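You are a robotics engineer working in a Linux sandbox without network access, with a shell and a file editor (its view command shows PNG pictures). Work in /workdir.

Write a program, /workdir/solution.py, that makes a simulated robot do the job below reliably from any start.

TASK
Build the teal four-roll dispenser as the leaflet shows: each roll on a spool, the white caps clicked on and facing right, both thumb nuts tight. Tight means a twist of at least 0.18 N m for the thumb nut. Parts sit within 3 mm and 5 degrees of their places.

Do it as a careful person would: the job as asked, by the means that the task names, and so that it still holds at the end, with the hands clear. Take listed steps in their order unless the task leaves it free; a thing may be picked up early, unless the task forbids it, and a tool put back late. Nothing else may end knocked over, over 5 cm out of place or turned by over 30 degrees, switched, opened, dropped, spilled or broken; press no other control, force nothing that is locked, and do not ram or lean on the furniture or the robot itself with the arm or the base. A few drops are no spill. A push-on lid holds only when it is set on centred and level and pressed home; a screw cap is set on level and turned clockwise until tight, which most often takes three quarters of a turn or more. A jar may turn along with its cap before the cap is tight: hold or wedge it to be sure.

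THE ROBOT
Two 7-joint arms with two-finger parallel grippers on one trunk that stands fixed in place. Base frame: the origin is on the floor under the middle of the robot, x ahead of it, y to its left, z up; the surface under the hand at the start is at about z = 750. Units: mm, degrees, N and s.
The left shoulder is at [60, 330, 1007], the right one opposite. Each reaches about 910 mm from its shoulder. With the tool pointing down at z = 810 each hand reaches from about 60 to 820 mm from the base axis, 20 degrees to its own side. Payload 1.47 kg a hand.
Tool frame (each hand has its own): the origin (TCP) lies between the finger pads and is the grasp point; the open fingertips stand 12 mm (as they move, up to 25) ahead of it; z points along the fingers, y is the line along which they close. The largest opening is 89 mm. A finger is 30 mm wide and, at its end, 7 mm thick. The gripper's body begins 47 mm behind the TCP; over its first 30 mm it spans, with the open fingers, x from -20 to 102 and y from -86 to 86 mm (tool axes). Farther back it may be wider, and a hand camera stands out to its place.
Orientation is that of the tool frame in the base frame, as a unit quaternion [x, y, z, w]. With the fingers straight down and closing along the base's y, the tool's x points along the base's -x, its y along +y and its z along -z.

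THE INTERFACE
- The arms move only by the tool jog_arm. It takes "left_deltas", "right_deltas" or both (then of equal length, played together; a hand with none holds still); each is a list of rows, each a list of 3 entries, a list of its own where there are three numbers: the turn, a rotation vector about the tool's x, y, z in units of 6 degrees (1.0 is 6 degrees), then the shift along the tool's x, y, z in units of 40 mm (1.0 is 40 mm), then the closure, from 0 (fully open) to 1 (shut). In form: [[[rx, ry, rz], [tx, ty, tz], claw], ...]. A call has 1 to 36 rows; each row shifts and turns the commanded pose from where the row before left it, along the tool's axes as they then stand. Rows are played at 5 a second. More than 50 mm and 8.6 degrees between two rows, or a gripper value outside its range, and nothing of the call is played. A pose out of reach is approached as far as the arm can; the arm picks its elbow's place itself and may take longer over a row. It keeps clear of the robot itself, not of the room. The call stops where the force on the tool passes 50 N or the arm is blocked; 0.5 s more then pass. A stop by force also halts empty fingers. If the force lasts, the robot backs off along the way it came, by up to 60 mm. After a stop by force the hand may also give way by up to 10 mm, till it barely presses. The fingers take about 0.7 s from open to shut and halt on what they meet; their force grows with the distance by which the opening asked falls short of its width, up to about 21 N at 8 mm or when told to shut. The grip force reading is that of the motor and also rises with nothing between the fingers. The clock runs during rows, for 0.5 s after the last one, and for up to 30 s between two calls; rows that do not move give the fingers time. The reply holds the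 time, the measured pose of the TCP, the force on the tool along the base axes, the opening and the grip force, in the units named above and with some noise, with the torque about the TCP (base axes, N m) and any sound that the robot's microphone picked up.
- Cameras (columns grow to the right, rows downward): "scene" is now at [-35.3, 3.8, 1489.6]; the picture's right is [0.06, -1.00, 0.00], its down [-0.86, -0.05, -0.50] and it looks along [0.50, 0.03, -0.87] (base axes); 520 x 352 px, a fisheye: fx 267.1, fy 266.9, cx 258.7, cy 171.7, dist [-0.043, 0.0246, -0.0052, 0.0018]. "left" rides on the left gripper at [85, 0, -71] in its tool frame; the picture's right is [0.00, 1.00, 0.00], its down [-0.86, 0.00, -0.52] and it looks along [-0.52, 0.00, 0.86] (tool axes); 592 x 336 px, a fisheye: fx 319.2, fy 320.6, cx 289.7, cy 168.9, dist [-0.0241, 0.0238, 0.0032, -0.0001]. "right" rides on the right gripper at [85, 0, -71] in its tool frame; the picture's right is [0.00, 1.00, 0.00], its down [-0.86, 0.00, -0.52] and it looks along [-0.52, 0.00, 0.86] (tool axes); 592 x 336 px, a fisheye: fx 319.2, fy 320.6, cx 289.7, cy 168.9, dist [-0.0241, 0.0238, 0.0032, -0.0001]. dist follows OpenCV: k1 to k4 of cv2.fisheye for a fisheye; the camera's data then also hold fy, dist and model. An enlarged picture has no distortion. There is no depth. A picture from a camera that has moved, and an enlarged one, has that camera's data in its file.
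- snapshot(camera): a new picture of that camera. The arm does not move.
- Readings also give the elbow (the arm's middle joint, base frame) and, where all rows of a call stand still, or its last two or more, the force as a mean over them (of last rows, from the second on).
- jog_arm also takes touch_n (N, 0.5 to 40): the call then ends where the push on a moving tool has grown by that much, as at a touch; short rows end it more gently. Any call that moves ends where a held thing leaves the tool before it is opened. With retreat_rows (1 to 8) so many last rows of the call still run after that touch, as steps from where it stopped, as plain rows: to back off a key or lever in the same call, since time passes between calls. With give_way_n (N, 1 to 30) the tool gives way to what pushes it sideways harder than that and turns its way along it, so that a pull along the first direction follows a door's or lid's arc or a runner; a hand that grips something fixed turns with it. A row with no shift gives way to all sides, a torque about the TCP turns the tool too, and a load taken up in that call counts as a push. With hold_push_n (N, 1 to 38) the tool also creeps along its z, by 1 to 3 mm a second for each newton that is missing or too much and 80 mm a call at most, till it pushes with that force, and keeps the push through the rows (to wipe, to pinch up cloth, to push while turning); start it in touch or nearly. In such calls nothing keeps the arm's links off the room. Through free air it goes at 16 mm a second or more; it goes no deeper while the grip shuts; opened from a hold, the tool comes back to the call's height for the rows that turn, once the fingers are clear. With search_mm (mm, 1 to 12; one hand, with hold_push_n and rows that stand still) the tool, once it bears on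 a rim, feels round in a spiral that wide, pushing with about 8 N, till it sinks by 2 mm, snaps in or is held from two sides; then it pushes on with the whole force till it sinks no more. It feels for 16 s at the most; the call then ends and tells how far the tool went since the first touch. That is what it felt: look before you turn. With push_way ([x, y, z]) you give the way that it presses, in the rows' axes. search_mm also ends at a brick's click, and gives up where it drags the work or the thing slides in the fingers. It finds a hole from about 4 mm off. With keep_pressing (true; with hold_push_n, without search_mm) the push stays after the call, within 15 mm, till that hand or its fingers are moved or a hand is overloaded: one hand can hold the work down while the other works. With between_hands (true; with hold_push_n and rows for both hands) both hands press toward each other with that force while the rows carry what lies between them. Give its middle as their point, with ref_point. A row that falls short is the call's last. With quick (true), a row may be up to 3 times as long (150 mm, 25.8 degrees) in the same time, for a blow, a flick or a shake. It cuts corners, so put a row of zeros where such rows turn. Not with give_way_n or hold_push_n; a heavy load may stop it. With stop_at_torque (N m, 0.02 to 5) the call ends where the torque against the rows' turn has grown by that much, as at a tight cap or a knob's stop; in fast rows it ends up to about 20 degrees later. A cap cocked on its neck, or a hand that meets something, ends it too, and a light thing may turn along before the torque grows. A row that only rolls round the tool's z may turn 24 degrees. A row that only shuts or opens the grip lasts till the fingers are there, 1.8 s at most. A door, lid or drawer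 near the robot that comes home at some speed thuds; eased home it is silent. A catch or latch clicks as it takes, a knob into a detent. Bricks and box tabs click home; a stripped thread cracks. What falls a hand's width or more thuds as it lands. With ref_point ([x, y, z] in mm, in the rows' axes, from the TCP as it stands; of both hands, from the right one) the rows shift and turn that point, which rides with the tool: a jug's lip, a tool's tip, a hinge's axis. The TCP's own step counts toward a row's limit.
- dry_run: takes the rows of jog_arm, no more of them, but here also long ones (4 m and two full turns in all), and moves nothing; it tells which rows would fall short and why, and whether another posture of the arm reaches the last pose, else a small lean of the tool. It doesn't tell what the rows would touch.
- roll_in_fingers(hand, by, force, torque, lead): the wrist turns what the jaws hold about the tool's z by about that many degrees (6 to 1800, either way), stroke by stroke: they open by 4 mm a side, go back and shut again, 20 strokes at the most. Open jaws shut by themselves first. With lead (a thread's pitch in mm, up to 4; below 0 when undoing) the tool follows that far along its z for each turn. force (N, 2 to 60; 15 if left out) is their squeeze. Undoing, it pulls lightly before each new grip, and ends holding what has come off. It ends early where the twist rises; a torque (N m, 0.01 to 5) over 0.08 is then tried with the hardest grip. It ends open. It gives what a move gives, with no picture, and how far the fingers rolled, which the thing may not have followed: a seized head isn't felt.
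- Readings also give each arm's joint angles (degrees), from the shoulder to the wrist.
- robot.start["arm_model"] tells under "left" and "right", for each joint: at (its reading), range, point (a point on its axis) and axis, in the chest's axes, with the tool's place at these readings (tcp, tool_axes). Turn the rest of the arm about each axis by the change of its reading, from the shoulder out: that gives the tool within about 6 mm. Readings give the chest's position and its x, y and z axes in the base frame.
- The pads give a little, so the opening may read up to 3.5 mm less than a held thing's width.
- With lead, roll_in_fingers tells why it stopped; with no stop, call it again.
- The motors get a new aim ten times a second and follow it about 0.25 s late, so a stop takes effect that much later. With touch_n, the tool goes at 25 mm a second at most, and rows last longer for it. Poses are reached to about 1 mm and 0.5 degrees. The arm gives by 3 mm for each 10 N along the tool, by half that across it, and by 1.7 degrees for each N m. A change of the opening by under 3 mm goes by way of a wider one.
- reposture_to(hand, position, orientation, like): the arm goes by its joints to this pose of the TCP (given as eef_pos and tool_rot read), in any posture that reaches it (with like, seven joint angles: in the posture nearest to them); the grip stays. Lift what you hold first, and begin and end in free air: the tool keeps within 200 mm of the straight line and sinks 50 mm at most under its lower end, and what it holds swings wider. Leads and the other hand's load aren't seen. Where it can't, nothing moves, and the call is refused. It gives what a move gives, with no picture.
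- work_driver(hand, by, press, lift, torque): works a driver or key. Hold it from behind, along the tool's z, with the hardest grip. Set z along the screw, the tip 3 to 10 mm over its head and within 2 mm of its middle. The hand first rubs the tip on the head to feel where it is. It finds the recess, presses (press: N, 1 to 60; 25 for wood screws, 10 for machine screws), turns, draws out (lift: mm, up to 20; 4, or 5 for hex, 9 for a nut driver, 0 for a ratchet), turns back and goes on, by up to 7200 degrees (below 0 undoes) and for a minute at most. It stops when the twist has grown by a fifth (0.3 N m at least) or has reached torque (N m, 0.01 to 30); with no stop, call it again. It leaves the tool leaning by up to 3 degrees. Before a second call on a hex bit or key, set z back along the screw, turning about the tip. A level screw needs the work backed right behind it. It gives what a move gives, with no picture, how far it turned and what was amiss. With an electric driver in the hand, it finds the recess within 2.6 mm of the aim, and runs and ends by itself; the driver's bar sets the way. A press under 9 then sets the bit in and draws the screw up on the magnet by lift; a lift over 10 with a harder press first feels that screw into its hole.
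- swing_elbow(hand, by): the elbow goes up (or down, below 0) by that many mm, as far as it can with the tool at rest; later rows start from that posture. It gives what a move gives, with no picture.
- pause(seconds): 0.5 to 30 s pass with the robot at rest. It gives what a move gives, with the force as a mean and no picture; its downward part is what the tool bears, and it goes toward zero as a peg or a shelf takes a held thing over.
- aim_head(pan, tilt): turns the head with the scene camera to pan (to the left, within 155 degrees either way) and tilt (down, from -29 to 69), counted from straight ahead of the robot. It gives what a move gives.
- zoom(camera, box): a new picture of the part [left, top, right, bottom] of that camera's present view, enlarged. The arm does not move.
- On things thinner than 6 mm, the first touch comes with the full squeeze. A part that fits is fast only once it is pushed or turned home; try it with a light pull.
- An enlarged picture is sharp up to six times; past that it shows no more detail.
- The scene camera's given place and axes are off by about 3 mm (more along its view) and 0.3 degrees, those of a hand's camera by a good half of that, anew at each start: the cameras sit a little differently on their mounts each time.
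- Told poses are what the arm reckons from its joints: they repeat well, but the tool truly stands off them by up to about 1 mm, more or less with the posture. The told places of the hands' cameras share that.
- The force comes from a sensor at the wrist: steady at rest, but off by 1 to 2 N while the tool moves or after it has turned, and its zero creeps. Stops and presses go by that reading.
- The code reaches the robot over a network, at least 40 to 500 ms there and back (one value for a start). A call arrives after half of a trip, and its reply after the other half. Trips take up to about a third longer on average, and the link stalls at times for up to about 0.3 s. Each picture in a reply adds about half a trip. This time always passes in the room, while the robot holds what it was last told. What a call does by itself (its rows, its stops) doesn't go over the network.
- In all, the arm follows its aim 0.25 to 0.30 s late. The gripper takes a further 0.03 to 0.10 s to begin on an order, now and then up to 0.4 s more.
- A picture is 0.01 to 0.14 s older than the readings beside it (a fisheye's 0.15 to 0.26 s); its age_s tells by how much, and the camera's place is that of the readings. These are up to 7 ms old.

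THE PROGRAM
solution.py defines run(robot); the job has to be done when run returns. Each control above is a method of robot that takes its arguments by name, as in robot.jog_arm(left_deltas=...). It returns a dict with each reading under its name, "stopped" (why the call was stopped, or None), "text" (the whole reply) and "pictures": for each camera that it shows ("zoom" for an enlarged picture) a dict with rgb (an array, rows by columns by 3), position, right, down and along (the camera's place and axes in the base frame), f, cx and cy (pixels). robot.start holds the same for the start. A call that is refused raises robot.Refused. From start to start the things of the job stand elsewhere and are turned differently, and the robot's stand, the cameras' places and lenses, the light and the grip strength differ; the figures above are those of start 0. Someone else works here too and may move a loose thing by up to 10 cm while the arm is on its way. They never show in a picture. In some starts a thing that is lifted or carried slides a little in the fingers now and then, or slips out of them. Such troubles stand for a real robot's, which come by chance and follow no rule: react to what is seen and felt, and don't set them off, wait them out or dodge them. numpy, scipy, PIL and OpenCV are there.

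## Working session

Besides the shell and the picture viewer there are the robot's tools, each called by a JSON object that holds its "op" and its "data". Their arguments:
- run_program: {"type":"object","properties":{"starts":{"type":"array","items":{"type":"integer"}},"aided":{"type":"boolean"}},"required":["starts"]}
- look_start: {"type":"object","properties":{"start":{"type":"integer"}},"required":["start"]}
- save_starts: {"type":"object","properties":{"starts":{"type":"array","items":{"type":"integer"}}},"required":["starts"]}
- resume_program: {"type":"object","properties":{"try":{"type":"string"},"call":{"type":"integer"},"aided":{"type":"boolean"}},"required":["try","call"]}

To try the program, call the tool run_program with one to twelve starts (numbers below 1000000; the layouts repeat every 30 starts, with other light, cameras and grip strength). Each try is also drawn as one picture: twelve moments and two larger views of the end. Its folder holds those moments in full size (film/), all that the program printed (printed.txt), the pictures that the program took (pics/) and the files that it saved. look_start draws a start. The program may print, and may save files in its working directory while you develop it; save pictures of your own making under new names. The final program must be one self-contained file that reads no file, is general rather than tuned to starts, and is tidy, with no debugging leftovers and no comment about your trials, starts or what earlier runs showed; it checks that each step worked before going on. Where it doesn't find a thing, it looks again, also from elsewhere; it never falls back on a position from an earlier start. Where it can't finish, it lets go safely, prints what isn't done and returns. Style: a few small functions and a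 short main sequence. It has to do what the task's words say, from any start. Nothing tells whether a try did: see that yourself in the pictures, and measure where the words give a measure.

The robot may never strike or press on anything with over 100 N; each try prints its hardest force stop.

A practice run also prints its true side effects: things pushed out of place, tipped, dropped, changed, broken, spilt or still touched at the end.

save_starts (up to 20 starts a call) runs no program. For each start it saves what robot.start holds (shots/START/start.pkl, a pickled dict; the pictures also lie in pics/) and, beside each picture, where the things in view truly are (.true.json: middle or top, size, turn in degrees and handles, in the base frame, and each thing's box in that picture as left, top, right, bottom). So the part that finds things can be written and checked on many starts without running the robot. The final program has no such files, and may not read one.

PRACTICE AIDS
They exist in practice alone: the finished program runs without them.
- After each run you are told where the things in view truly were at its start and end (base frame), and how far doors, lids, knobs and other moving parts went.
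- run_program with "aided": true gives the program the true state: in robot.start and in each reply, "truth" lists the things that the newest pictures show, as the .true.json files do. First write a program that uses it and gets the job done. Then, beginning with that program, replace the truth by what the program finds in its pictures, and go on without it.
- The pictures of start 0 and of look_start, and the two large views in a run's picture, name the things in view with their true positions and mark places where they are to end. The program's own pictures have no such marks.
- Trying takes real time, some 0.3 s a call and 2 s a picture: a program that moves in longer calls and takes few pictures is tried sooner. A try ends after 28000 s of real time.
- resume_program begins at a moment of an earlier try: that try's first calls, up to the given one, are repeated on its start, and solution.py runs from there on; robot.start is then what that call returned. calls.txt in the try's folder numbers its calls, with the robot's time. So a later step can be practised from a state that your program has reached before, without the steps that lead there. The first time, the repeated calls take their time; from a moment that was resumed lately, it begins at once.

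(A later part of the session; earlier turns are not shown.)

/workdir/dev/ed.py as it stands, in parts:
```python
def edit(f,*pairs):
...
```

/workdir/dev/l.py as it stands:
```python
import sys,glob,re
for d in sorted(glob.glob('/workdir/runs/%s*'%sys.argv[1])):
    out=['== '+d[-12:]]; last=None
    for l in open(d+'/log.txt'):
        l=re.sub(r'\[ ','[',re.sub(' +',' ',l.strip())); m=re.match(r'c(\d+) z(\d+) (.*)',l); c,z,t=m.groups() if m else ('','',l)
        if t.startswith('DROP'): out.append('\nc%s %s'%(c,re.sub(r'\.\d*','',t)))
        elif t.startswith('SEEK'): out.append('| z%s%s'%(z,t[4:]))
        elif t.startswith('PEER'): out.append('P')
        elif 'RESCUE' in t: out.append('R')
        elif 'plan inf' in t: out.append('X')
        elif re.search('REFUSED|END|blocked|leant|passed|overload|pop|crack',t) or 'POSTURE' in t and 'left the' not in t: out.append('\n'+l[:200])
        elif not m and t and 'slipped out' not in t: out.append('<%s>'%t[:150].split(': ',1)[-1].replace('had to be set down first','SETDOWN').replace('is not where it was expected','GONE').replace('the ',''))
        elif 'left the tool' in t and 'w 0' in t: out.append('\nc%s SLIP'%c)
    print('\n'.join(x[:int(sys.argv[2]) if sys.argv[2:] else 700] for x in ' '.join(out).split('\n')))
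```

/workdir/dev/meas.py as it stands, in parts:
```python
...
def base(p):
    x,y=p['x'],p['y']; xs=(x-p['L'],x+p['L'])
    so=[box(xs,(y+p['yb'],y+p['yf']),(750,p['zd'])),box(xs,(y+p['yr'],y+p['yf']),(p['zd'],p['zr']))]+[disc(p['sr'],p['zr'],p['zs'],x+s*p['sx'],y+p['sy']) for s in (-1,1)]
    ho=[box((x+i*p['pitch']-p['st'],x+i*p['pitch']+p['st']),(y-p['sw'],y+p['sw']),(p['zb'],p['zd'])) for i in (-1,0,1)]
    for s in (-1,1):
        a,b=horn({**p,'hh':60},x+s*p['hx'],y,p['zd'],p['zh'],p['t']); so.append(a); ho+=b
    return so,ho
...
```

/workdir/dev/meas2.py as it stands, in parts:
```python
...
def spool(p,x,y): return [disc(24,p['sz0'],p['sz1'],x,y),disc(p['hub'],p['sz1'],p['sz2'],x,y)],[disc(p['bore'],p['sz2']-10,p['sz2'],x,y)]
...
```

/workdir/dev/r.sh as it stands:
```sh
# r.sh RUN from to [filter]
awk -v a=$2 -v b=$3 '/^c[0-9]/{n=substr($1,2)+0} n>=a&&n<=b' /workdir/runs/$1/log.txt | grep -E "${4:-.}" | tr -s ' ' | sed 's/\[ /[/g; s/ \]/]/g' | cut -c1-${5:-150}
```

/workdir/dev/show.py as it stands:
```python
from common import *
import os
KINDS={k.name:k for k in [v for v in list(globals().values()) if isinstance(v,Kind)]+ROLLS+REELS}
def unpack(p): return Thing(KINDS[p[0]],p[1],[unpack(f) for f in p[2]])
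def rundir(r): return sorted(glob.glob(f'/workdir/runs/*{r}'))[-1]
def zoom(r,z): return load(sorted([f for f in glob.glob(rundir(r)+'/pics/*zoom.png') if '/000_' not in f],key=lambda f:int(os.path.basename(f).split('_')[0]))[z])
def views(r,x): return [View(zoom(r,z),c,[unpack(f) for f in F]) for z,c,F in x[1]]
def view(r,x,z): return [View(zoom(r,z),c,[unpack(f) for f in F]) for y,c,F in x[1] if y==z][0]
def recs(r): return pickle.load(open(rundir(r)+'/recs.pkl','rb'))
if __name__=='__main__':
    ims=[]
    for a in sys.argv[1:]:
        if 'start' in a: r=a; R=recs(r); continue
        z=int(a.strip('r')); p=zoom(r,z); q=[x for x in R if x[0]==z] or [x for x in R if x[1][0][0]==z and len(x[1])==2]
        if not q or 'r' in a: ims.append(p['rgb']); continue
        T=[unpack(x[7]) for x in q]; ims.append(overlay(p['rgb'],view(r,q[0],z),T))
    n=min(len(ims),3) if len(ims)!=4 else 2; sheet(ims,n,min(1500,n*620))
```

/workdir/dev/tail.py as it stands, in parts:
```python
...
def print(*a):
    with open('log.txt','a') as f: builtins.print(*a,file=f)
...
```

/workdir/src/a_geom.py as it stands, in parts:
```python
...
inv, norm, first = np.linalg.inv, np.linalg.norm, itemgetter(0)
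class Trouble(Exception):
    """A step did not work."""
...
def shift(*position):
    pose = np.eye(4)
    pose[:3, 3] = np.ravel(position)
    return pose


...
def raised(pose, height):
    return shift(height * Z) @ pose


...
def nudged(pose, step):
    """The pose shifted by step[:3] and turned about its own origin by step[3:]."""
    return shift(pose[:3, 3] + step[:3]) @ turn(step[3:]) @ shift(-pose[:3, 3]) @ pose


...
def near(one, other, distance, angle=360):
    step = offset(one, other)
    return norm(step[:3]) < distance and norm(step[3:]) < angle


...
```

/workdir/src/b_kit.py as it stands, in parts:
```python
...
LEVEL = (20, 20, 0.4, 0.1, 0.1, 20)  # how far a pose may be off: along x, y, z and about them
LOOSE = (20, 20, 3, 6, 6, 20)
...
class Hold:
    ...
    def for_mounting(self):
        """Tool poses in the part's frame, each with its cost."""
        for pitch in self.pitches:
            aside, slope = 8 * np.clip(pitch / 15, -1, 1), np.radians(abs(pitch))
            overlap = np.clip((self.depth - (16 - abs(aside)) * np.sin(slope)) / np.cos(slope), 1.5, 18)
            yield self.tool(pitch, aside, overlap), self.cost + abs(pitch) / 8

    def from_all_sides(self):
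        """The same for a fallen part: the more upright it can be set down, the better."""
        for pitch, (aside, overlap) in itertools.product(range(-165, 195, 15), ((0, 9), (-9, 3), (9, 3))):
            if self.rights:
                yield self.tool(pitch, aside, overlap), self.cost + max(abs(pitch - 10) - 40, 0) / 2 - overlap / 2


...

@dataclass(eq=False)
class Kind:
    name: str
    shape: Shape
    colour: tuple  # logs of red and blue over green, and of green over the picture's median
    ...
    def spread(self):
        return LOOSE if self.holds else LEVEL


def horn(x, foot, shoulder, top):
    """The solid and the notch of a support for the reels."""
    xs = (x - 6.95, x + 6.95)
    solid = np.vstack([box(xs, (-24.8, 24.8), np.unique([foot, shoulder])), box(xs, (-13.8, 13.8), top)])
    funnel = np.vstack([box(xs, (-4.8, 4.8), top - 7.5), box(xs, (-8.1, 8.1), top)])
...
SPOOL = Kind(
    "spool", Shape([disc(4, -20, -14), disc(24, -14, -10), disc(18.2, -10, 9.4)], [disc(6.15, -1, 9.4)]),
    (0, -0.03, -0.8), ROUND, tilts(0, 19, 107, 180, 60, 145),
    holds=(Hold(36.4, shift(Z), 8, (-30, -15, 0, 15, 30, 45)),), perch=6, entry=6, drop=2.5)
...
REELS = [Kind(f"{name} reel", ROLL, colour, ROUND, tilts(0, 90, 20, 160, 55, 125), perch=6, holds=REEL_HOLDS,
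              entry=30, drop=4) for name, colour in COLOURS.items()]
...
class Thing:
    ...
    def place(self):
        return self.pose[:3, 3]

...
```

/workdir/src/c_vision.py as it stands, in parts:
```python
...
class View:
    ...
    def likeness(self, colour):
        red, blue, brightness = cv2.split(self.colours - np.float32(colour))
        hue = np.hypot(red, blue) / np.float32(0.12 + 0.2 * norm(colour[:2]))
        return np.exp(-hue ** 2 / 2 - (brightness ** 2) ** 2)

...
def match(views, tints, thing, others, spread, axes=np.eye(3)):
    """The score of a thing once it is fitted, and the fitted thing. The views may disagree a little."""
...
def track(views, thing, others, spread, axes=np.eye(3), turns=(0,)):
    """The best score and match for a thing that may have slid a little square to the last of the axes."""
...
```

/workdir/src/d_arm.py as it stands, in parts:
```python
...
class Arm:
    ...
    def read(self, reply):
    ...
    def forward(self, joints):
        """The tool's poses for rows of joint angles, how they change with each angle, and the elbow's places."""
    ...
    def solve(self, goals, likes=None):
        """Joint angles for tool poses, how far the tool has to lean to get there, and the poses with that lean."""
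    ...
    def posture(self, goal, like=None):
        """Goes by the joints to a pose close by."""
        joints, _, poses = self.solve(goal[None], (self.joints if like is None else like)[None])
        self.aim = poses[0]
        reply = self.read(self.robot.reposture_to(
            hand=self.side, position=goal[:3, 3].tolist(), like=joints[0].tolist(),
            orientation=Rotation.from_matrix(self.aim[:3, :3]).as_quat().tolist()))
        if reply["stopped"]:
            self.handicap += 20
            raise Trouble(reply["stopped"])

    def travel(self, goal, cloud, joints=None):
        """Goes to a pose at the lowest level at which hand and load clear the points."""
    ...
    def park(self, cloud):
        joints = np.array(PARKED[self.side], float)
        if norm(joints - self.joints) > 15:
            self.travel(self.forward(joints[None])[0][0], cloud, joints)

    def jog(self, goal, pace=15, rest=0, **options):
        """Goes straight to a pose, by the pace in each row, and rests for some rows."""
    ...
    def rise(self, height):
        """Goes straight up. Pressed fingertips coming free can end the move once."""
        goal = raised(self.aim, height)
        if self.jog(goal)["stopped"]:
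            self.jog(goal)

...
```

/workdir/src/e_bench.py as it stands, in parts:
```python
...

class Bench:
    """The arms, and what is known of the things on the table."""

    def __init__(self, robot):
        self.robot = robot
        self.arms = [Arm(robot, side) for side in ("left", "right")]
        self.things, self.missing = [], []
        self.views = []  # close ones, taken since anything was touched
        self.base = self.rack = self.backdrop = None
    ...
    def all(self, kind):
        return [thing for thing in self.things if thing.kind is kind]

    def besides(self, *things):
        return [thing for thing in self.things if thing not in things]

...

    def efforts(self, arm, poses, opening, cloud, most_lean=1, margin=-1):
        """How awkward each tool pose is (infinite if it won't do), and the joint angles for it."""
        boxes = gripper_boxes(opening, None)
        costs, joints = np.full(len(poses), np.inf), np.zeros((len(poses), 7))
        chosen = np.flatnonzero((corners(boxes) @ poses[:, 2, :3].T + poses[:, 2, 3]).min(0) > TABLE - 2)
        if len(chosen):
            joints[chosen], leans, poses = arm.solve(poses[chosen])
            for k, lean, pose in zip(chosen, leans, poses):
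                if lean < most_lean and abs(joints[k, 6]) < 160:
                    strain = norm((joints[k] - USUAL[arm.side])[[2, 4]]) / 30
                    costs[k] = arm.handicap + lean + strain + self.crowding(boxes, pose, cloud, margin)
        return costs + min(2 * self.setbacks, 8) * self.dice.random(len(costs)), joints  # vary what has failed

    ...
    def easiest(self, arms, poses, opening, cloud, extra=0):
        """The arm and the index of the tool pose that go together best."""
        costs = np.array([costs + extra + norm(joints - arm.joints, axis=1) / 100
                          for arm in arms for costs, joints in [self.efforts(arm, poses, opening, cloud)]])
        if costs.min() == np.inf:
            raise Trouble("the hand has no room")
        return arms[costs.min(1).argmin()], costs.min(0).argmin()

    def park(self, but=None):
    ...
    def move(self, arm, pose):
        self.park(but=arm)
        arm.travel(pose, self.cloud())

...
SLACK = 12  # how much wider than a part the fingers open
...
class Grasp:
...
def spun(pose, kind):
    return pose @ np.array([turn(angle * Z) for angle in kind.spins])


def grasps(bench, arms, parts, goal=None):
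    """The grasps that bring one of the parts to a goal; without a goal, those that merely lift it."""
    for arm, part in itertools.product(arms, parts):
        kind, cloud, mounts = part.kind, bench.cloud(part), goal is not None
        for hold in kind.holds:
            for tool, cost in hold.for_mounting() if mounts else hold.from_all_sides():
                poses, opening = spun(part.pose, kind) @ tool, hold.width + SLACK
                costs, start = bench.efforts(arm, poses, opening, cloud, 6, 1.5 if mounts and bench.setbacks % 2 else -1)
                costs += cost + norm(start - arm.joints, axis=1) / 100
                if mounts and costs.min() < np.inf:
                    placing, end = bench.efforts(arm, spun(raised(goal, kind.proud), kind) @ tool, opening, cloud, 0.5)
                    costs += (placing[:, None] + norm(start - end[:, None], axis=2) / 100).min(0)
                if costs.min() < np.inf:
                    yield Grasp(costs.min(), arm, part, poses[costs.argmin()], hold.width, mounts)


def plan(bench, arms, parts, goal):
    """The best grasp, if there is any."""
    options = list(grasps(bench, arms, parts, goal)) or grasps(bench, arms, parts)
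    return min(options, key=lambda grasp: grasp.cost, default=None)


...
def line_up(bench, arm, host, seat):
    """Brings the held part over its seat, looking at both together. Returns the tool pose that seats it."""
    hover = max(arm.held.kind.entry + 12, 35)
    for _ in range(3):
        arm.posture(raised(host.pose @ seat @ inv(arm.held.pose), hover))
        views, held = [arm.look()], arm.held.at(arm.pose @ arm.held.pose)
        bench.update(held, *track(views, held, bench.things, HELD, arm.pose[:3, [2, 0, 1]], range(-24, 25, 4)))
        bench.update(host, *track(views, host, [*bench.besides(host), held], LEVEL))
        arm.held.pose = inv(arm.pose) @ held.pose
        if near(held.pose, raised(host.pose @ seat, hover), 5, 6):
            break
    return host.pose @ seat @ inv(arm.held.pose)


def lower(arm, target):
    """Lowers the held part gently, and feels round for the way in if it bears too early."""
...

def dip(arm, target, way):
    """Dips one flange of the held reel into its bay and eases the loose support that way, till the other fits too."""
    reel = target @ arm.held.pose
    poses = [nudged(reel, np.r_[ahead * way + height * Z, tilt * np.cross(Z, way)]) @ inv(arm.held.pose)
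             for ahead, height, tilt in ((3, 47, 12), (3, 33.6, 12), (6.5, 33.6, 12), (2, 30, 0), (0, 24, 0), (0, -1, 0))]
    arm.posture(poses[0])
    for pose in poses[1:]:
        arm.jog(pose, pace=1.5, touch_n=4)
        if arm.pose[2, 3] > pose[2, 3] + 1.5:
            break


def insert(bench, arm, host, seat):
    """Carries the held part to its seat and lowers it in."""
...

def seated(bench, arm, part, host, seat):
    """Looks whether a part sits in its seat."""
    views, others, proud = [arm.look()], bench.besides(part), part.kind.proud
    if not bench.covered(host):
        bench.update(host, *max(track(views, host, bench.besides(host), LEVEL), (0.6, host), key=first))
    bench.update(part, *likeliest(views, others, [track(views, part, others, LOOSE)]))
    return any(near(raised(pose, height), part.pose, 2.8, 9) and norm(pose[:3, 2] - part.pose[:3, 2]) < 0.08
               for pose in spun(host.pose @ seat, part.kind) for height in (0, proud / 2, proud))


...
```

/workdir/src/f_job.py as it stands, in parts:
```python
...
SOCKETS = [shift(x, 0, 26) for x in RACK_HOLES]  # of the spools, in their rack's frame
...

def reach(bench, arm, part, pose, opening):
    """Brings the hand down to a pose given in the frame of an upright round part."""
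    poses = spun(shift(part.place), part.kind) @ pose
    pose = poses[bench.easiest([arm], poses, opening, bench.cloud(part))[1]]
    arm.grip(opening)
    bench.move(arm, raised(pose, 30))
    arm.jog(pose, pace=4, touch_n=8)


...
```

```bash
cd /workdir && grep -B14 "does not sit right" runs/038_start11/log.txt runs/038_start14/log.txt -h | tr -s ' ' | cut -c1-140
```

```text
c171 z24 plan 15.0 left spool [644. 130. 786.8] z [-0.1 -0.2 -1. ] cam [ 0. -1. 0.2] w 36.4 
c175 z25 see spool 0.70 [641.2 126.6 769.4] t15.6 moved [-0.3 0.6 -0.8] ERR [-0.6 -0.6 -0.7] t16
c175 z25 plan 14.6 left spool [643.7 130.5 786. ] z [-0.1 -0.2 -1. ] cam [ 0.1 -1. 0.2] w 36.4 
c177 z25 jog_ touch_n=8 [644.1 129.9 786.2] F [ 0.3 -0.1 0.2] w 48.4
c184 z26 see spool 0.74 [639.1 82.4 803.9] t2.2 moved [ 0.2 -0.1 -6.7] ERR [-0.7 -0.7 -0.4] t2
c184 z26 see spool rack 0.72 [530.4 82.5 750. ] t0.0 moved [-3.8 -0.4 0. ] 
c187 z27 see spool 0.75 [635.3 82. 810.9] t0.1 moved [ 0. 0. -0.] ERR [-0.7 -1. -0.4] t0
c187 z27 see spool rack 0.75 [529.3 82.3 750. ] t0.0 moved [-1.1 -0.1 0. ] 
c187 z27 target [634.3 81.5 800.2]
c189 z27 jog_ touch_n=4 [634.4 81.2 806. ] F [0.1 0.4 0.2] w 33.6 row 10: touch
c190 z27 jog_ hold_push_n=5 [634.7 80.9 805.9] F [-0.2 0.6 5.5] w 33.6
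c191 z27 jog_ hold_push_n=5 search_mm=3 [639.1 81.2 799.9] F [0.1 0.5 1.1] w 33.6 the left went: [4.4, 0.5, -5.8] row 8: sank
c195 z28 see spool rack 0.60 [529.3 82.3 750. ] t0.0 moved [0. 0. 0.] 
c195 z28 see spool 0.84 [639.2 81.7 775.5] t0.3 moved [ 5. -0.3 -0.5] ERR [-0.7 -0.3 -0.8] t0
making the orange reel: it does not sit right
--
c215 z31 plan 16.6 left spool [638.6 82.1 792.8] z [ 0. 0. -1.] cam [-0.8 -0.6 -0. ] w 36.4 
c221 z32 see spool 0.80 [639.2 82. 775.5] t0.3 moved [ 0.5 -0.2 -0.1] ERR [-0.8 0. -0.8] t0
c221 z32 plan 16.5 left spool [639.1 82. 792.7] z [ 0. 0. -1.] cam [-1. -0.2 -0. ] w 36.4 
c223 z33 see spool rack 0.60 [529.3 82.3 750. ] t0.0 moved [0. 0. 0.] 
c223 z33 see spool 0.78 [639.2 82.1 775.4] t0.4 moved [ 0.1 0. -0.1] ERR [-0.7 0.1 -0.9] t0
c225 z33 jog_ touch_n=8 [639.1 82.3 792.5] F [-0.1 0. -0.1] w 48.8
c232 z34 see spool 0.81 [634.7 82.1 810.7] t0.3 moved [ 0.1 -0.1 -0.1] ERR [-0.3 0.1 -0.6] t0
c232 z34 see spool rack 0.72 [531. 82.6 750. ] t0.0 moved [1.7 0.3 0. ] 
c232 z34 target [635.8 82.3 793.3]
c234 z34 jog_ touch_n=4 [636.3 81.8 798.8] F [0.2 0.1 0.3] w 34.4 row 8: touch
c235 z34 jog_ hold_push_n=5 [636.9 81.6 798.8] F [-0.9 -0.4 5.6] w 34.4
c236 z34 jog_ hold_push_n=5 search_mm=3 [639.5 82.8 792.7] F [0. 0. 0.4] w 34.4 the left went: [2.4, 1.3, -6.0] row 8: sank
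c240 z35 see spool rack 0.60 [531. 82.6 750. ] t0.0 moved [0. 0. 0.] 
c240 z35 see spool 0.83 [639.9 82.8 775.5] t0.3 moved [ 3.9 0.5 -0.5] ERR [-0. -0.2 -0.8] t0
making the orange reel: it does not sit right
--
c194 z28 see spool rack 0.74 [534.5 32.8 750. ] t0.0 moved [-0.1 0.3 0. ] 
c194 z28 see spool 0.86 [429.8 32. 776.1] t0.4 moved [ 0.2 -0.4 0.1] ERR [-0.2 -0. -0.2] t0
c194 z28 plan 20.4 left spool [503.3 -1.3 789.2] z [-0.1 0.1 -1. ] cam [-0.5 -0.9 -0.1] w 36.4 
c200 z29 see spool 0.81 [503.8 6.8 772.1] t22.7 moved [-0.9 -2. 1. ] ERR [ 0.9 -0.1 0.2] t23
c200 z29 plan 19.7 left spool [502.2 -3.5 790. ] z [-0.1 0.2 -1. ] cam [-0.5 -0.9 -0.1] w 36.4 
c202 z29 jog_ touch_n=8 [502.3 -2.8 790.2] F [ 0.1 -0.1 0. ] w 48.4
c210 z30 see spool 0.74 [498.5 32.6 811.4] t0.6 moved [-0.6 0. 0.6] ERR [-0.5 -0.4 0.1] t1
c210 z30 see spool rack 0.54 [531.2 32.8 750. ] t0.0 moved [-3.2 0.1 -0. ] 
c210 z30 target [494.5 32.6 795.9]
c212 z30 jog_ touch_n=4 [494.9 32.2 802.1] F [ 0. -0.2 0.4] w 35.9 row 8: touch
c213 z30 jog_ hold_push_n=5 [495.4 31.8 802. ] F [-1.3 0.6 5.3] w 35.9
c214 z30 jog_ hold_push_n=5 search_mm=3 [497.1 32.6 796.1] F [-0.1 0.1 1.2] w 35.9 the left went: [1.7, 0.6, -5.9] row 8: sank
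c218 z31 see spool rack 0.60 [531.2 32.8 750. ] t0.0 moved [0. 0. 0.] 
c218 z31 see spool 0.86 [499.6 32.6 776.1] t0.3 moved [ 3.4 -0.2 0.1] ERR [-0.4 -0.4 -0.2] t0
making the orange reel: it does not sit right
```

```bash
cd /workdir && sh dev/r.sh 038_start11 860 905 . 140 | grep -v "see base"; echo ...; sh dev/r.sh 038_start11 1000 1105 . 140 | grep -v "see base"
```

```text
c868 z107 SEEK cream reel 0.87 [581 37 777] t136 
c868 z107 plan 32.9 left cream reel [581.1 23.5 783.6] z [-0. 0.5 -0.9] cam [-0. 0.9 0.5] w 58 
c877 z108 see cream reel 0.89 [581.3 35.9 776.6] t135.5 moved [0.4 -1.1 0.1] ERR [-0.7 -1.1 -0.4] t135
c877 z108 plan 29.3 left cream reel [581.4 22.4 783.7] z [-0. 0.5 -0.9] cam [-0. 0.9 0.5] w 58 
c879 z108 jog_ touch_n=8 [581.3 22.4 784.4] F [0.2 0.3 -0.3] w 70.0
c889 z109 see cream reel 0.76 [514. -159.9 848.] t89.8 moved [1.8 -0.2 -0.5] ERR [0. -0.9 -0.] t89
c889 z109 target [506.7 -159.9 821.7]
c891 z109 jog_ touch_n=4 [507.7 -154.6 861.9] F [0. 0. -0.2] w 57.2
c895 z110 see cream reel 0.78 [512.2 -160.1 848.1] t90.3 moved [-0. -0. -0.] ERR [-0.8 -1.1 0.1] t90
c895 z110 target [507.5 -159.9 821.6]
c897 z110 jog_ touch_n=4 [508.3 -154.3 862.] F [0.5 -0.2 -0.5] w 57.2
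c901 z111 see cream reel 0.76 [509.9 -160.1 848.3] t89.6 moved [0.1 0. 0.] ERR [-0.1 -1.1 0.3] t89
c901 z111 target [505.4 -160. 821.5]
c903 z111 jog_ touch_n=4 [506.1 -153.8 862.1] F [0. -0.5 -0.4] w 57.2
...
c1018 z125 SEEK cream reel 0.86 [708 57 769] t14 
c1018 z125 plan 42.1 left cream reel [705.5 54.2 786.3] z [0.2 0.5 -0.8] cam [-0.2 -0.8 -0.5] w 58 
c1025 z126 see cream reel 0.86 [706.9 57.2 768.8] t15.8 moved [-0.7 0.3 0.] ERR [-1.1 0.2 -0.2] t16
c1025 z126 plan 48.1 left cream reel [704.7 55.3 786.4] z [0.2 0.4 -0.9] cam [-0.3 -0.8 -0.5] w 58 
c1027 z126 jog_ touch_n=8 [704.4 54.9 786.4] F [0.2 -0.3 0.3] w 69.6
c1038 z127 see cream reel 0.62 [510.9 -161.1 847.2] t90.6 moved [0.4 -0.2 0.4] ERR [-1.1 -1.1 -0.8] t90
c1038 z127 target [494.7 -161.6 812.2]
c1040 z127 jog_ touch_n=4 [498.7 -161.9 849.2] F [0.2 -0.2 -0.1] w 56.8
c1041 z127 jog_ touch_n=4 [502.2 -162. 848.8] F [-0.2 0.2 -1.1] w 56.8
c1042 z127 jog_ touch_n=4 [495.8 -162. 842.4] F [-0.5 -0.6 -0.1] w 56.8
c1043 z127 jog_ touch_n=4 [494. -161.9 836.4] F [0.1 -0.1 -0.6] w 56.8
c1044 z127 jog_ touch_n=4 [494.4 -161.9 812.2] F [2.6 0.2 2.3] w 56.8
c1048 z128 see cream reel 0.73 [512.1 -160.7 804.6] t89.8 moved [0.4 -0.9 -0.5] ERR [-1.9 -0.7 -0.4] t90
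c1048 z128 STEP making the blue reel t=1656 cpu=344
c1056 z129 plan 19.0 left blue roll [794.5 -26. 779.4] z [0.4 -0.4 -0.9] cam [0.6 -0.6 0.5] w 58 
c1065 z130 see blue roll 0.96 [795. -27.4 759.4] t1.2 moved [-0.8 -0.2 -0.1] ERR [-1. -0.4 0.4] t0
c1065 z130 plan 17.8 left blue roll [793.9 -26.6 779.3] z [0.4 -0.3 -0.9] cam [0.7 -0.6 0.5] w 58 
c1067 z130 jog_ touch_n=8 [793.7 -26.3 778.8] F [0. 0.1 -0.2] w 70.0
c1071 z130 repo [793.8 -27. 861.2] F [0. 0.2 -1.2] w 57.2 SHORT of [793.9 -26.8 864.3]
making the blue reel: it tipped over in the fingers
c1073 z130 repo [565.6 -222.5 1439.3] F [-0.9 -0.7 -0.2] w 67.6 stopped: the held thing left the tool
making the blue reel: stopped (left hand): the held thing left the tool; the commanded pose is now the measured one
making the blue reel: it slipped out of the fingers
c1097 z133 SEEK blue roll 0.93 [747 12 759] t1 
c1097 z133 plan 17.1 left blue roll [750.7 11.1 777.4] z [0.3 -0. -1.] cam [1. -0.1 0.3] w 58 
c1104 z134 see blue roll 0.94 [747.2 11.1 759.3] t0.5 moved [-0. -0.5 0.1] ERR [-0.8 -0.9 0.3] t0
c1104 z134 plan 17.5 left blue roll [750.3 8.8 777.4] z [0.2 -0.1 -1.] cam [0.8 -0.5 0.3] w 58 
```

```bash
cd /workdir && python dev/show.py 038_start11 26 26r 038_start14 30 30r
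```

```text
(no output)
```

View /workdir/pics/m.png

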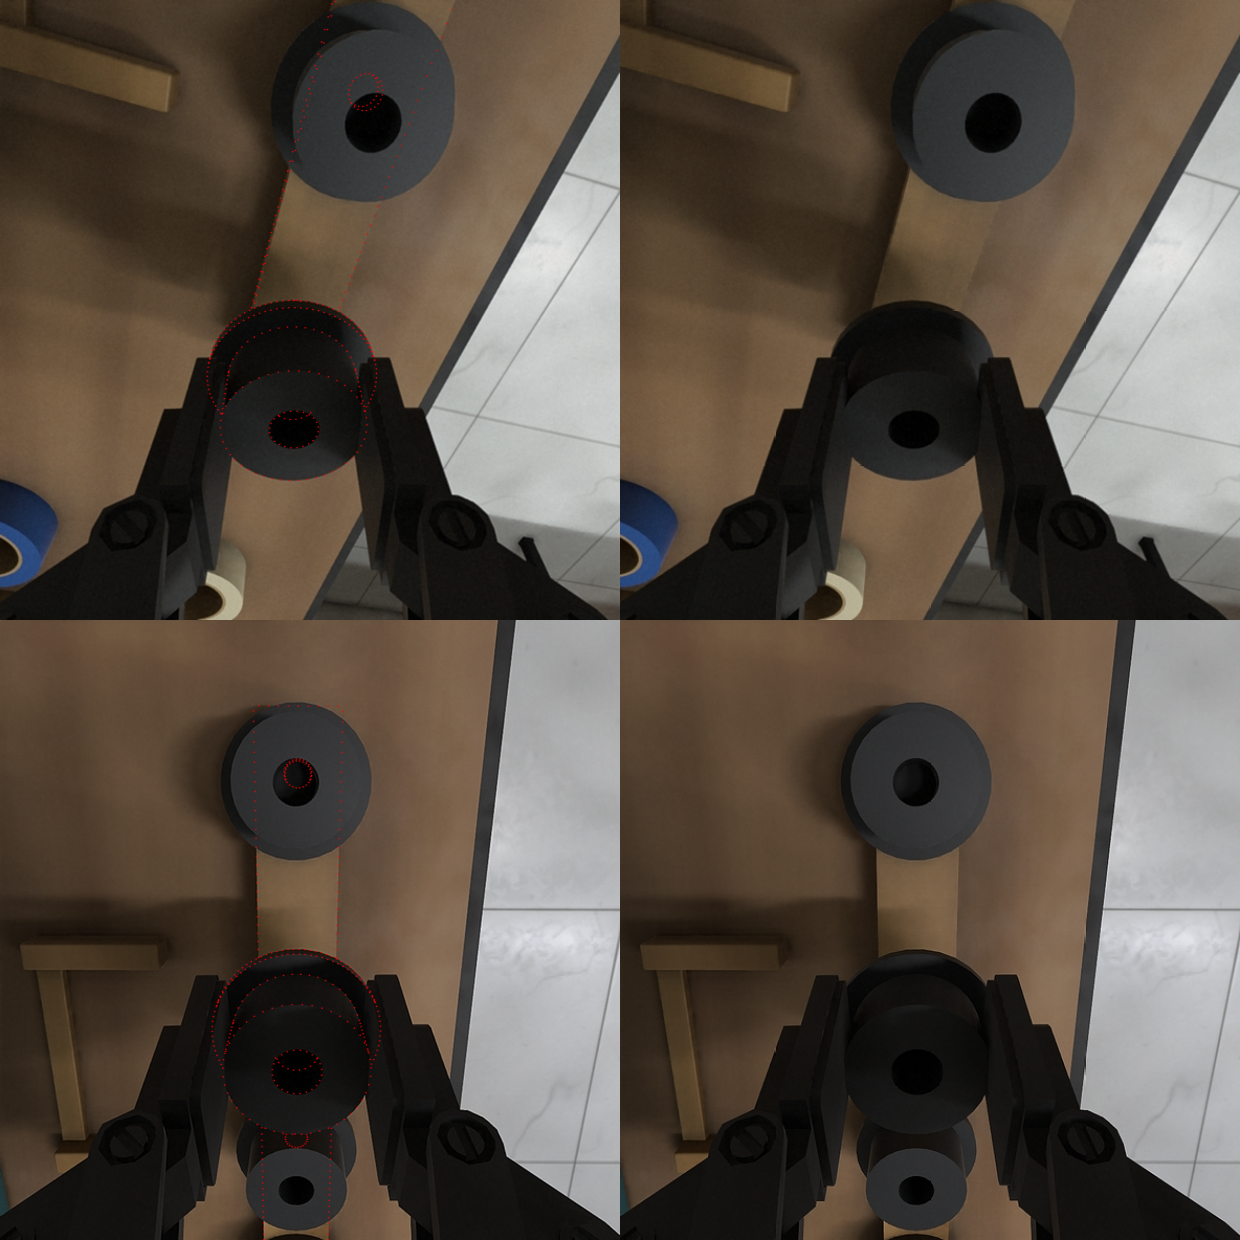

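```bash
cd /workdir && cat > /tmp/t.py <<'E'
import sys; sys.path.insert(0,'/workdir/dev')
from show import *
for r in ('038_start11','038_start14'):
    for x in recs(r):
        if x[3][0]!='spool rack' or x[2]!='track': continue
        V=views(r,x); t=unpack(x[3]); t.pose[0,3]=534.3; O=[unpack(o) for o in x[4]]; T=[v.likeness(t.kind.colour).clip(.4) for v in V]
        S=[o for o in O if o.kind is SPOOL and norm((t.pose@SOCKETS)[:,:3,3]-o.place,axis=1).min()<4]
        u=Thing(t.kind,t.pose,[Thing(SPOOL,SOCKETS[norm((t.pose@SOCKETS)[:,:3,3]-o.place,axis=1).argmin()]) for o in S])
        out=[match(V,T,t,O,LEVEL),match(V,T,t,O,(1,1,.4,.1,.1,1)),track(V,t,O,LEVEL),track(V,u,[o for o in O if o not in S],LEVEL)]
        print(x[0],*['%.2f %s'%(s,b.place[:2].round(1)) for s,b in out])
E
python /tmp/t.py
```

```text
26 0.11 [534.3  82.4] 0.11 [534.3  82.5] 0.72 [530.4  82.5] 0.82 [534.6  82.6]
27 0.12 [534.3  82.4] 0.12 [534.3  82.4] 0.14 [534.3  82.4] 0.86 [534.6  82.5]
28 0.07 [534.3  82.3] 0.06 [534.3  82.3] 0.36 [541.6  82.4] 0.85 [534.6  82.4]
33 0.09 [534.3  82.6] 0.09 [534.3  82.6] 0.22 [535.7  82.6] 0.79 [534.4  83. ]
34 0.13 [534.3  82.6] 0.12 [534.3  82.6] 0.70 [531.   82.6] 0.85 [534.8  82.6]
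35 0.00 [534.3  82.6] 0.00 [534.3  82.6] 0.02 [534.3  82.6] 0.85 [534.8  82.5]
40 0.66 [533.7  82.2] 0.61 [534.2  82.3] 0.68 [533.7  82.2] 0.82 [534.4  82.4]
27 0.77 [534.6  32.5] 0.73 [534.5  33.2] 0.79 [534.6  32.5] 0.84 [534.6  32.5]
28 0.72 [534.5  32.8] 0.73 [534.4  32.7] 0.74 [534.5  32.8] 0.83 [534.8  32.5]
30 0.03 [534.3  32.8] 0.03 [534.3  32.8] 0.54 [531.2  32.8] 0.82 [534.8  32.7]
31 0.04 [534.3  32.9] 0.04 [534.3  32.9] 0.53 [531.5  32.9] 0.84 [535.1  32.7]
36 0.10 [534.3  32.7] 0.10 [534.3  32.7] 0.12 [534.3  32.7] 0.84 [534.7  32.6]
37 0.75 [535.   32.8] 0.61 [534.8  32.8] 0.77 [535.   32.8] 0.69 [535.4  32.7]
38 0.63 [535.   32.9] 0.37 [534.4  32.8] 0.65 [535.   32.9] 0.76 [535.2  32.8]
```

```bash
cd /workdir && cat > /tmp/e5.py <<'E'
import sys; sys.path.insert(0,'/workdir/dev')
from ed import edit
s=open('/workdir/src/f_job.py').read(); i=s.index('SLOTS = '); j=s.index('\n\ndef reach'); seats=s[i:j]
edit('src/f_job.py',seats,'')
edit('src/b_kit.py','\n\n@dataclass(eq=False)\nclass Thing:','\n'+seats+'\n\n@dataclass(eq=False)\nclass Thing:')
edit('src/d_arm.py','self.handicap += 20\n','self.handicap += 20 * ("blocked" in reply["stopped"])\n',
'''        if norm(joints - self.joints) > 15:
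            self.travel(self.forward(joints[None])[0][0], cloud, joints)''','''        goal = self.forward(joints[None])[0][0]
        if not near(self.pose, goal, 20, 10):
            self.travel(goal, cloud, joints)''')
edit('src/e_bench.py',
'''    def efforts(self''','''    def track_host(self, views, host, part):
        """The score and match of what a part goes on. The rack is best told by the spools that stand in it."""
        standing = {spool: Thing(SPOOL, socket) for spool in self.all(SPOOL) for socket in SOCKETS
                    if host is self.rack and spool is not part and near(host.pose @ socket, spool.pose, 5)}
        whole = replace(host, fittings=[*host.fittings, *standing.values()])
        return track(views, whole, [*self.besides(host, part, *standing), part], LEVEL)

    def efforts(self''',
'track(views, host, [*bench.besides(host), held], LEVEL)','bench.track_host(views, host, held)',
'max(track(views, host, bench.besides(host), LEVEL),','max(bench.track_host(views, host, part),',
('def grasps(','def plan('),
'''def dipping(bench, reel):
    """The poses of a reel that dips one flange into its bay and eases the loose support aside till the other fits."""
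    way = bench.base.pose[:3, 0] * np.sign((bench.base.place - reel[:3, 3]) @ bench.base.pose[:3, 0])
    return [nudged(reel, np.r_[ahead * way + height * Z, tilt * np.cross(Z, way)]) for ahead, height, tilt
            in ((3, 47, 12), (3, 33.6, 12), (6.5, 33.6, 12), (2, 30, 0), (0, 24, 0), (0, -1, 0))]


def placings(bench, arm, kind, goal, tool, opening, cloud):
    """For each turn in which a part fits its goal: how awkward it is to put it there, and the joint angles."""
    costs, joints = bench.efforts(arm, spun(raised(goal, kind.proud), kind) @ tool, opening, cloud, 1 if arm.held else 0.5)
    if kind in REELS:
        costs += 20 * arm.solve(spun(dipping(bench, goal)[1], kind) @ tool)[1]
    return costs, joints


def grasps(bench, arms, parts, goal=None):
    """The grasps that bring one of the parts to a goal; without a goal, those that merely lift it."""
    mounts = goal is not None
    margin = 1.5 if mounts and bench.setbacks % 2 else -1
    for arm, part in itertools.product(arms, parts):
        cloud = bench.cloud(part)
        for hold in part.kind.holds:
            for tool, cost in hold.for_mounting() if mounts else hold.from_all_sides():
                poses, opening = spun(part.pose, part.kind) @ tool, hold.width + SLACK
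                costs, start = bench.efforts(arm, poses, opening, cloud, 6, margin)
                costs += cost + norm(start - arm.joints, axis=1) / 100
                if mounts and costs.min() < np.inf:
                    placing, end = placings(bench, arm, part.kind, goal, tool, opening, cloud)
                    costs += (placing[:, None] + norm(start - end[:, None], axis=2) / 100).min(0)
                if costs.min() < np.inf:
                    yield Grasp(costs.min(), arm, part, poses[costs.argmin()], hold.width, mounts)


''',
('def dip(','def seated('),
'''def dip(bench, arm, target):
    """Lowers the held reel into its bay, as far as it goes."""
    start, *poses = dipping(bench, target @ arm.held.pose) @ inv(arm.held.pose)
    arm.posture(start)
    for pose in poses:
        arm.jog(pose, pace=1.5, touch_n=4)
        if arm.pose[2, 3] > pose[2, 3] + 1.5:
            break


def insert(bench, arm, host, seat):
    """Carries the held part to its seat and lowers it in."""
    kind, tool = arm.held.kind, inv(arm.held.pose)
    costs, joints = placings(bench, arm, kind, host.pose @ seat, tool, arm.width + SLACK - 2, bench.cloud())
    seat = spun(seat, kind)[cheapest(costs + norm(joints - arm.joints, axis=1) / 100)]
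    bench.move(arm, raised(host.pose @ seat @ tool, kind.hover))
    for aside in (0, 1, -1, 2, -2):
        target = line_up(bench, arm, host, shift(aside * X) @ seat)
        if kind in REELS:
            dip(bench, arm, target)
        else:
            lower(arm, target)
        if arm.pose[2, 3] < target[2, 3] + kind.drop:
            return
        arm.rise(12)
    raise Trouble("it does not go in")


''',
'''    hover = max(arm.held.kind.entry + 12, 35)
''','''    hover = arm.held.kind.hover
''',
'''        if costs.min() == np.inf:
            raise Trouble("the hand has no room")
        return arms[costs.min(1).argmin()], costs.min(0).argmin()
''','''        return arms[cheapest(costs.min(1))], cheapest(costs.min(0))
''',
'''class Bench:''','''def cheapest(costs):
    if costs.min() == np.inf:
        raise Trouble("the hand has no room")
    return costs.argmin()


class Bench:''')
edit('src/b_kit.py','''        return LOOSE if self.holds else LEVEL
''','''        return LOOSE if self.holds else LEVEL

    @property
    def hover(self):
        """The height over its seat at which it is lined up."""
        return max(self.entry + 12, 35)
''')
edit('dev/l.py',"r'c(\\d+) z(\\d+) (.*)'","r'c(\\d+) z(-?\\d+) (.*)'")
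E
python /tmp/e5.py; sh dev/b.sh "FAST=True; STOP=7; DROPS=('support','plate','nut'); PDROP=1"
```

```text
(no output)
```

{"op": "run_program", "data": {"starts": [16,1], "aided": true}}

```text
start 16: the program ran to its end; ended at 1037 s after 544 calls; force stops 0; side effects: none; picture: runs/039_start16/film.png
truly, at the start (base frame, mm): reel support middle [762.0, -172.0, 785.0], turned 180.0 degrees; reel support middle [720.0, -172.0, 785.0], turned 180.0 degrees; reel support middle [678.0, -172.0, 785.0], turned 180.0 degrees; tape spool middle [640.0, 83.0, 771.0], turned 180.0 degrees; orange tape roll middle [715.0, -77.0, 759.0], turned 180.0 degrees; tape spool middle [570.0, 83.0, 771.0], turned 180.0 degrees; green tape roll middle [309.0, 81.0, 759.0], turned 124.0 degrees; tape spool middle [500.0, 83.0, 771.0], turned 180.0 degrees; cream tape roll middle [722.0, 30.0, 759.0], turned 119.0 degrees; tape spool middle [415.0, 107.0, 767.0], turned 165.0 degrees; blue tape roll middle [798.0, -75.0, 759.0], turned 100.0 degrees; tear plate middle [518.0, 21.0, 764.0], turned -179.0 degrees; spool cap middle [323.0, -7.0, 765.0], turned 180.0 degrees; spool cap middle [323.0, -77.0, 765.0], turned 180.0 degrees; spool cap middle [323.0, -147.0, 765.0], turned 180.0 degrees; spool cap middle [323.0, -217.0, 765.0], turned 180.0 degrees
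truly, at the end (base frame, mm): reel support middle [594.0, -106.0, 777.0], turned 49.0 degrees; reel support middle [578.0, -159.0, 787.0], turned 0.0 degrees; reel support middle [535.0, -159.0, 787.0], turned 179.0 degrees; tape spool middle [640.0, 83.0, 771.0], turned 180.0 degrees; orange tape roll middle [715.0, -77.0, 759.0], turned 180.0 degrees; tape spool middle [570.0, 83.0, 771.0], turned 180.0 degrees; green tape roll middle [309.0, 81.0, 759.0], turned 124.0 degrees; tape spool middle [500.0, 83.0, 771.0], turned 180.0 degrees; cream tape roll middle [722.0, 30.0, 759.0], turned 119.0 degrees; tape spool middle [415.0, 107.0, 767.0], turned 165.0 degrees; blue tape roll middle [798.0, -75.0, 759.0], turned 100.0 degrees; tear plate middle [518.0, 21.0, 764.0], turned -179.0 degrees; spool cap middle [323.0, -7.0, 765.0], turned 180.0 degrees; spool cap middle [323.0, -77.0, 765.0], turned 180.0 degrees; spool cap middle [323.0, -147.0, 765.0], turned 180.0 degrees; spool cap middle [323.0, -217.0, 765.0], turned 180.0 degrees

start 1: the program ran to its end; ended at 1681 s after 835 calls; force stops 0; side effects: none; picture: runs/039_start1/film.png
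truly, at the start (base frame, mm): reel support middle [762.0, -122.0, 785.0], turned 180.0 degrees; reel support middle [720.0, -122.0, 785.0], turned 180.0 degrees; reel support middle [678.0, -122.0, 785.0], turned 180.0 degrees; tape spool middle [652.0, 167.0, 765.0], turned 106.0 degrees; orange tape roll middle [700.0, 11.0, 759.0], turned 154.0 degrees; tape spool middle [570.0, 133.0, 771.0], turned -180.0 degrees; green tape roll middle [356.0, 124.0, 759.0], turned -179.0 degrees; tape spool middle [500.0, 133.0, 771.0], turned -180.0 degrees; cream tape roll middle [750.0, 125.0, 759.0], turned 14.0 degrees; tape spool middle [430.0, 133.0, 771.0], turned -180.0 degrees; blue tape roll middle [795.0, -20.0, 759.0], turned 55.0 degrees; tear plate middle [535.0, 61.0, 764.0], turned 180.0 degrees; spool cap middle [323.0, 43.0, 765.0], turned -180.0 degrees; spool cap middle [323.0, -27.0, 765.0], turned 180.0 degrees; spool cap middle [323.0, -97.0, 765.0], turned 180.0 degrees; spool cap middle [323.0, -167.0, 765.0], turned -180.0 degrees
truly, at the end (base frame, mm): reel support middle [735.0, 18.0, 757.0], turned 84.0 degrees; reel support middle [535.0, -109.0, 787.0], turned 0.0 degrees; reel support middle [578.0, -109.0, 787.0], turned -180.0 degrees; tape spool middle [652.0, 167.0, 765.0], turned 106.0 degrees; orange tape roll middle [686.0, -10.0, 759.0], turned -31.0 degrees; tape spool middle [570.0, 133.0, 771.0], turned -180.0 degrees; green tape roll middle [356.0, 124.0, 759.0], turned -179.0 degrees; tape spool middle [500.0, 133.0, 771.0], turned -180.0 degrees; cream tape roll middle [750.0, 125.0, 759.0], turned 14.0 degrees; tape spool middle [430.0, 133.0, 771.0], turned -180.0 degrees; blue tape roll middle [385.0, -59.0, 759.0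], turned 111.0 degrees; tear plate middle [535.0, 61.0, 764.0], turned 180.0 degrees; spool cap middle [323.0, 43.0, 765.0], turned -180.0 degrees; spool cap middle [323.0, -27.0, 765.0], turned 180.0 degrees; spool cap middle [323.0, -97.0, 765.0], turned 180.0 degrees; spool cap middle [323.0, -167.0, 765.0], turned -180.0 degrees
```

```bash
cd /workdir; python dev/l.py 039 1000
```

```text
== s/039_start1 
c44 DROP support [719 -121 852] | z11 support 0.64 [732 -144 769] t91 X X R R <support SETDOWN> | z17 support 0.71 [387 -12 780] t0 X X R R R 
c175 DROP support [763 -51 832] | z28 support 0.69 [753 -51 767] t69 R R R <support SETDOWN> | z33 support 0.63 [792 42 757] t90 R R R R <support SETDOWN> | z39 support 0.68 [400 8 765] t72 R R <support SETDOWN> | z43 support 0.66 [684 56 767] t66 R R <support SETDOWN> | z47 support 0.65 [395 -52 780] t0 | z49 thumb nut 0.90 [388 -164 760] t1 R R R 
c440 DROP support [796 33 820] | z59 support 0.70 [803 38 756] t91 X X R R <blue roll SETDOWN> | z65 blue roll 0.88 [387 -60 759] t1 R R <support SETDOWN> | z69 support 0.66 [740 60 758] t88 R R <support SETDOWN> | z73 support 0.67 [739 37 768] t75 R 
c589 z73 repo [742.5 26.8 878.2] F [0.2 1.6 0.8] w 58.0 the right forearm leant on something, up to 39 N stopped: the arm was blocked (forearm on something outside) SHORT of [743. 30.8 843. ] 
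support 3: stopped (right hand): the arm was blocked (forearm on something outside); the commanded pose is now the measured one R R 
c616 z76 repo [742.1 26.6 868.8] F [0.5 1.7 1.4] w 58.0 the right forearm leant on something, up to 35 N stopped: the arm was blocked (forearm on something outside) SHORT of [743.3 31.4 844.4] 
support 3: stopped (right hand): the arm was blocked (forearm on something outside); the commanded pose is now the measured one 
c617 z76 repo [748.2 -2.6 990.8] F [0.2 0.9 0.7] w 58.0 the right forearm leant on something, up to 28 N R R 
c640 z79 repo [744.2 24. 882.9] F [0. 0.8 1. ] w 58.0 the right forearm leant on something, up to 37 N stopped: the arm was blocked (forearm on something outside) SHORT of [743.6 30.6 843.9] 
support 3: stopped (right hand): the arm was blocked (forearm on something outside); the commanded pose is now the measured one R R R <support SETDOWN> | z86 support 0.71 [737 61 756] t90 R R <support SETDOWN> | z90 support 0.66 [744 39 757] t89 X X R R <orange roll SETDOWN> | z96 orange roll 0.82 [687 -11 759] t0 R R <support SETDOWN> | z100 support 0.69 [736 43 757] t90 R R <support SETDOWN> <support 3, tear plate, thumb nut 1, thumb nut 2> 
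c835 z101 END t=1680 cpu=535
== /039_start16 
c45 DROP support [697 -168 870 ] | z11 support 0.81 [672 -243 757] t90 R R <support SETDOWN> 
c97 z12 repo [600.6 -172.3 1337.5] F [0.6 0.5 -0.8] w 70.3 POSTURE [46.5, 0.0, -26.0, 71.4, -11.5, 71.1, -15.9] [23.3 -0.2 -2.9 71.7 -11.5 70.8 -15.9] 
c98 z12 repo [565.9 -222.9 1439. ] F [0.7 0.5 -0.5] w 70.3 POSTURE [41.3, -0.3, -29.0, 55.5, -0.5, 79.6, 0.1] [12. -0. -0. 55. 0. 80. 0.] | z15 support 0.72 [409 13 767] t68 R R <support SETDOWN> | z19 support 0.73 [373 8 782] t0 
c203 DROP support [629 -150 870] | z27 support 0.66 [659 -166 778] t45 support 0.69 [690 -172 786] t23 R R <support SETDOWN> 
c255 z28 repo [592.5 -153.8 1338.9] F [0.1 0.2 0.4] w 66.7 POSTURE [47.5, 0.2, -27.8, 70.3, -3.8, 71.9, 12.8] [23.3 0.1 -3.6 70.5 -3.6 71.8 12.7] 
c256 z28 repo [565.7 -222.4 1438.7] F [0.1 0.3 0.3] w 66.7 POSTURE [42.6, -0.3, -30.4, 55.5, -0.2, 79.6, 0.0] [12. -0. -0. 55. 0. 80. 0.] | z31 support 0.68 [389 16 781] t0 R R R <fingers did not close on it> | z41 support 0.74 [665 -173 769] t83 R R 
c364 DROP support [599 -104 865] | z45 support 0.79 [596 -105 776] t90 X X X <there is no way to grip it> X X X <there is no way to grip it> X X X <there is no way to grip it> X X X <there is no way to grip it> X X X <there is no way to grip it> X X X <there is no way to grip it> X X X <there is no way to grip it> X X X <there is no way to grip it> X X X <there is no way to grip it> X X X <there is no way to grip it> <support 3, tear plate, thumb nut 1, thumb nut 2> 
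c544 z74 END t=1037 cpu=349
```

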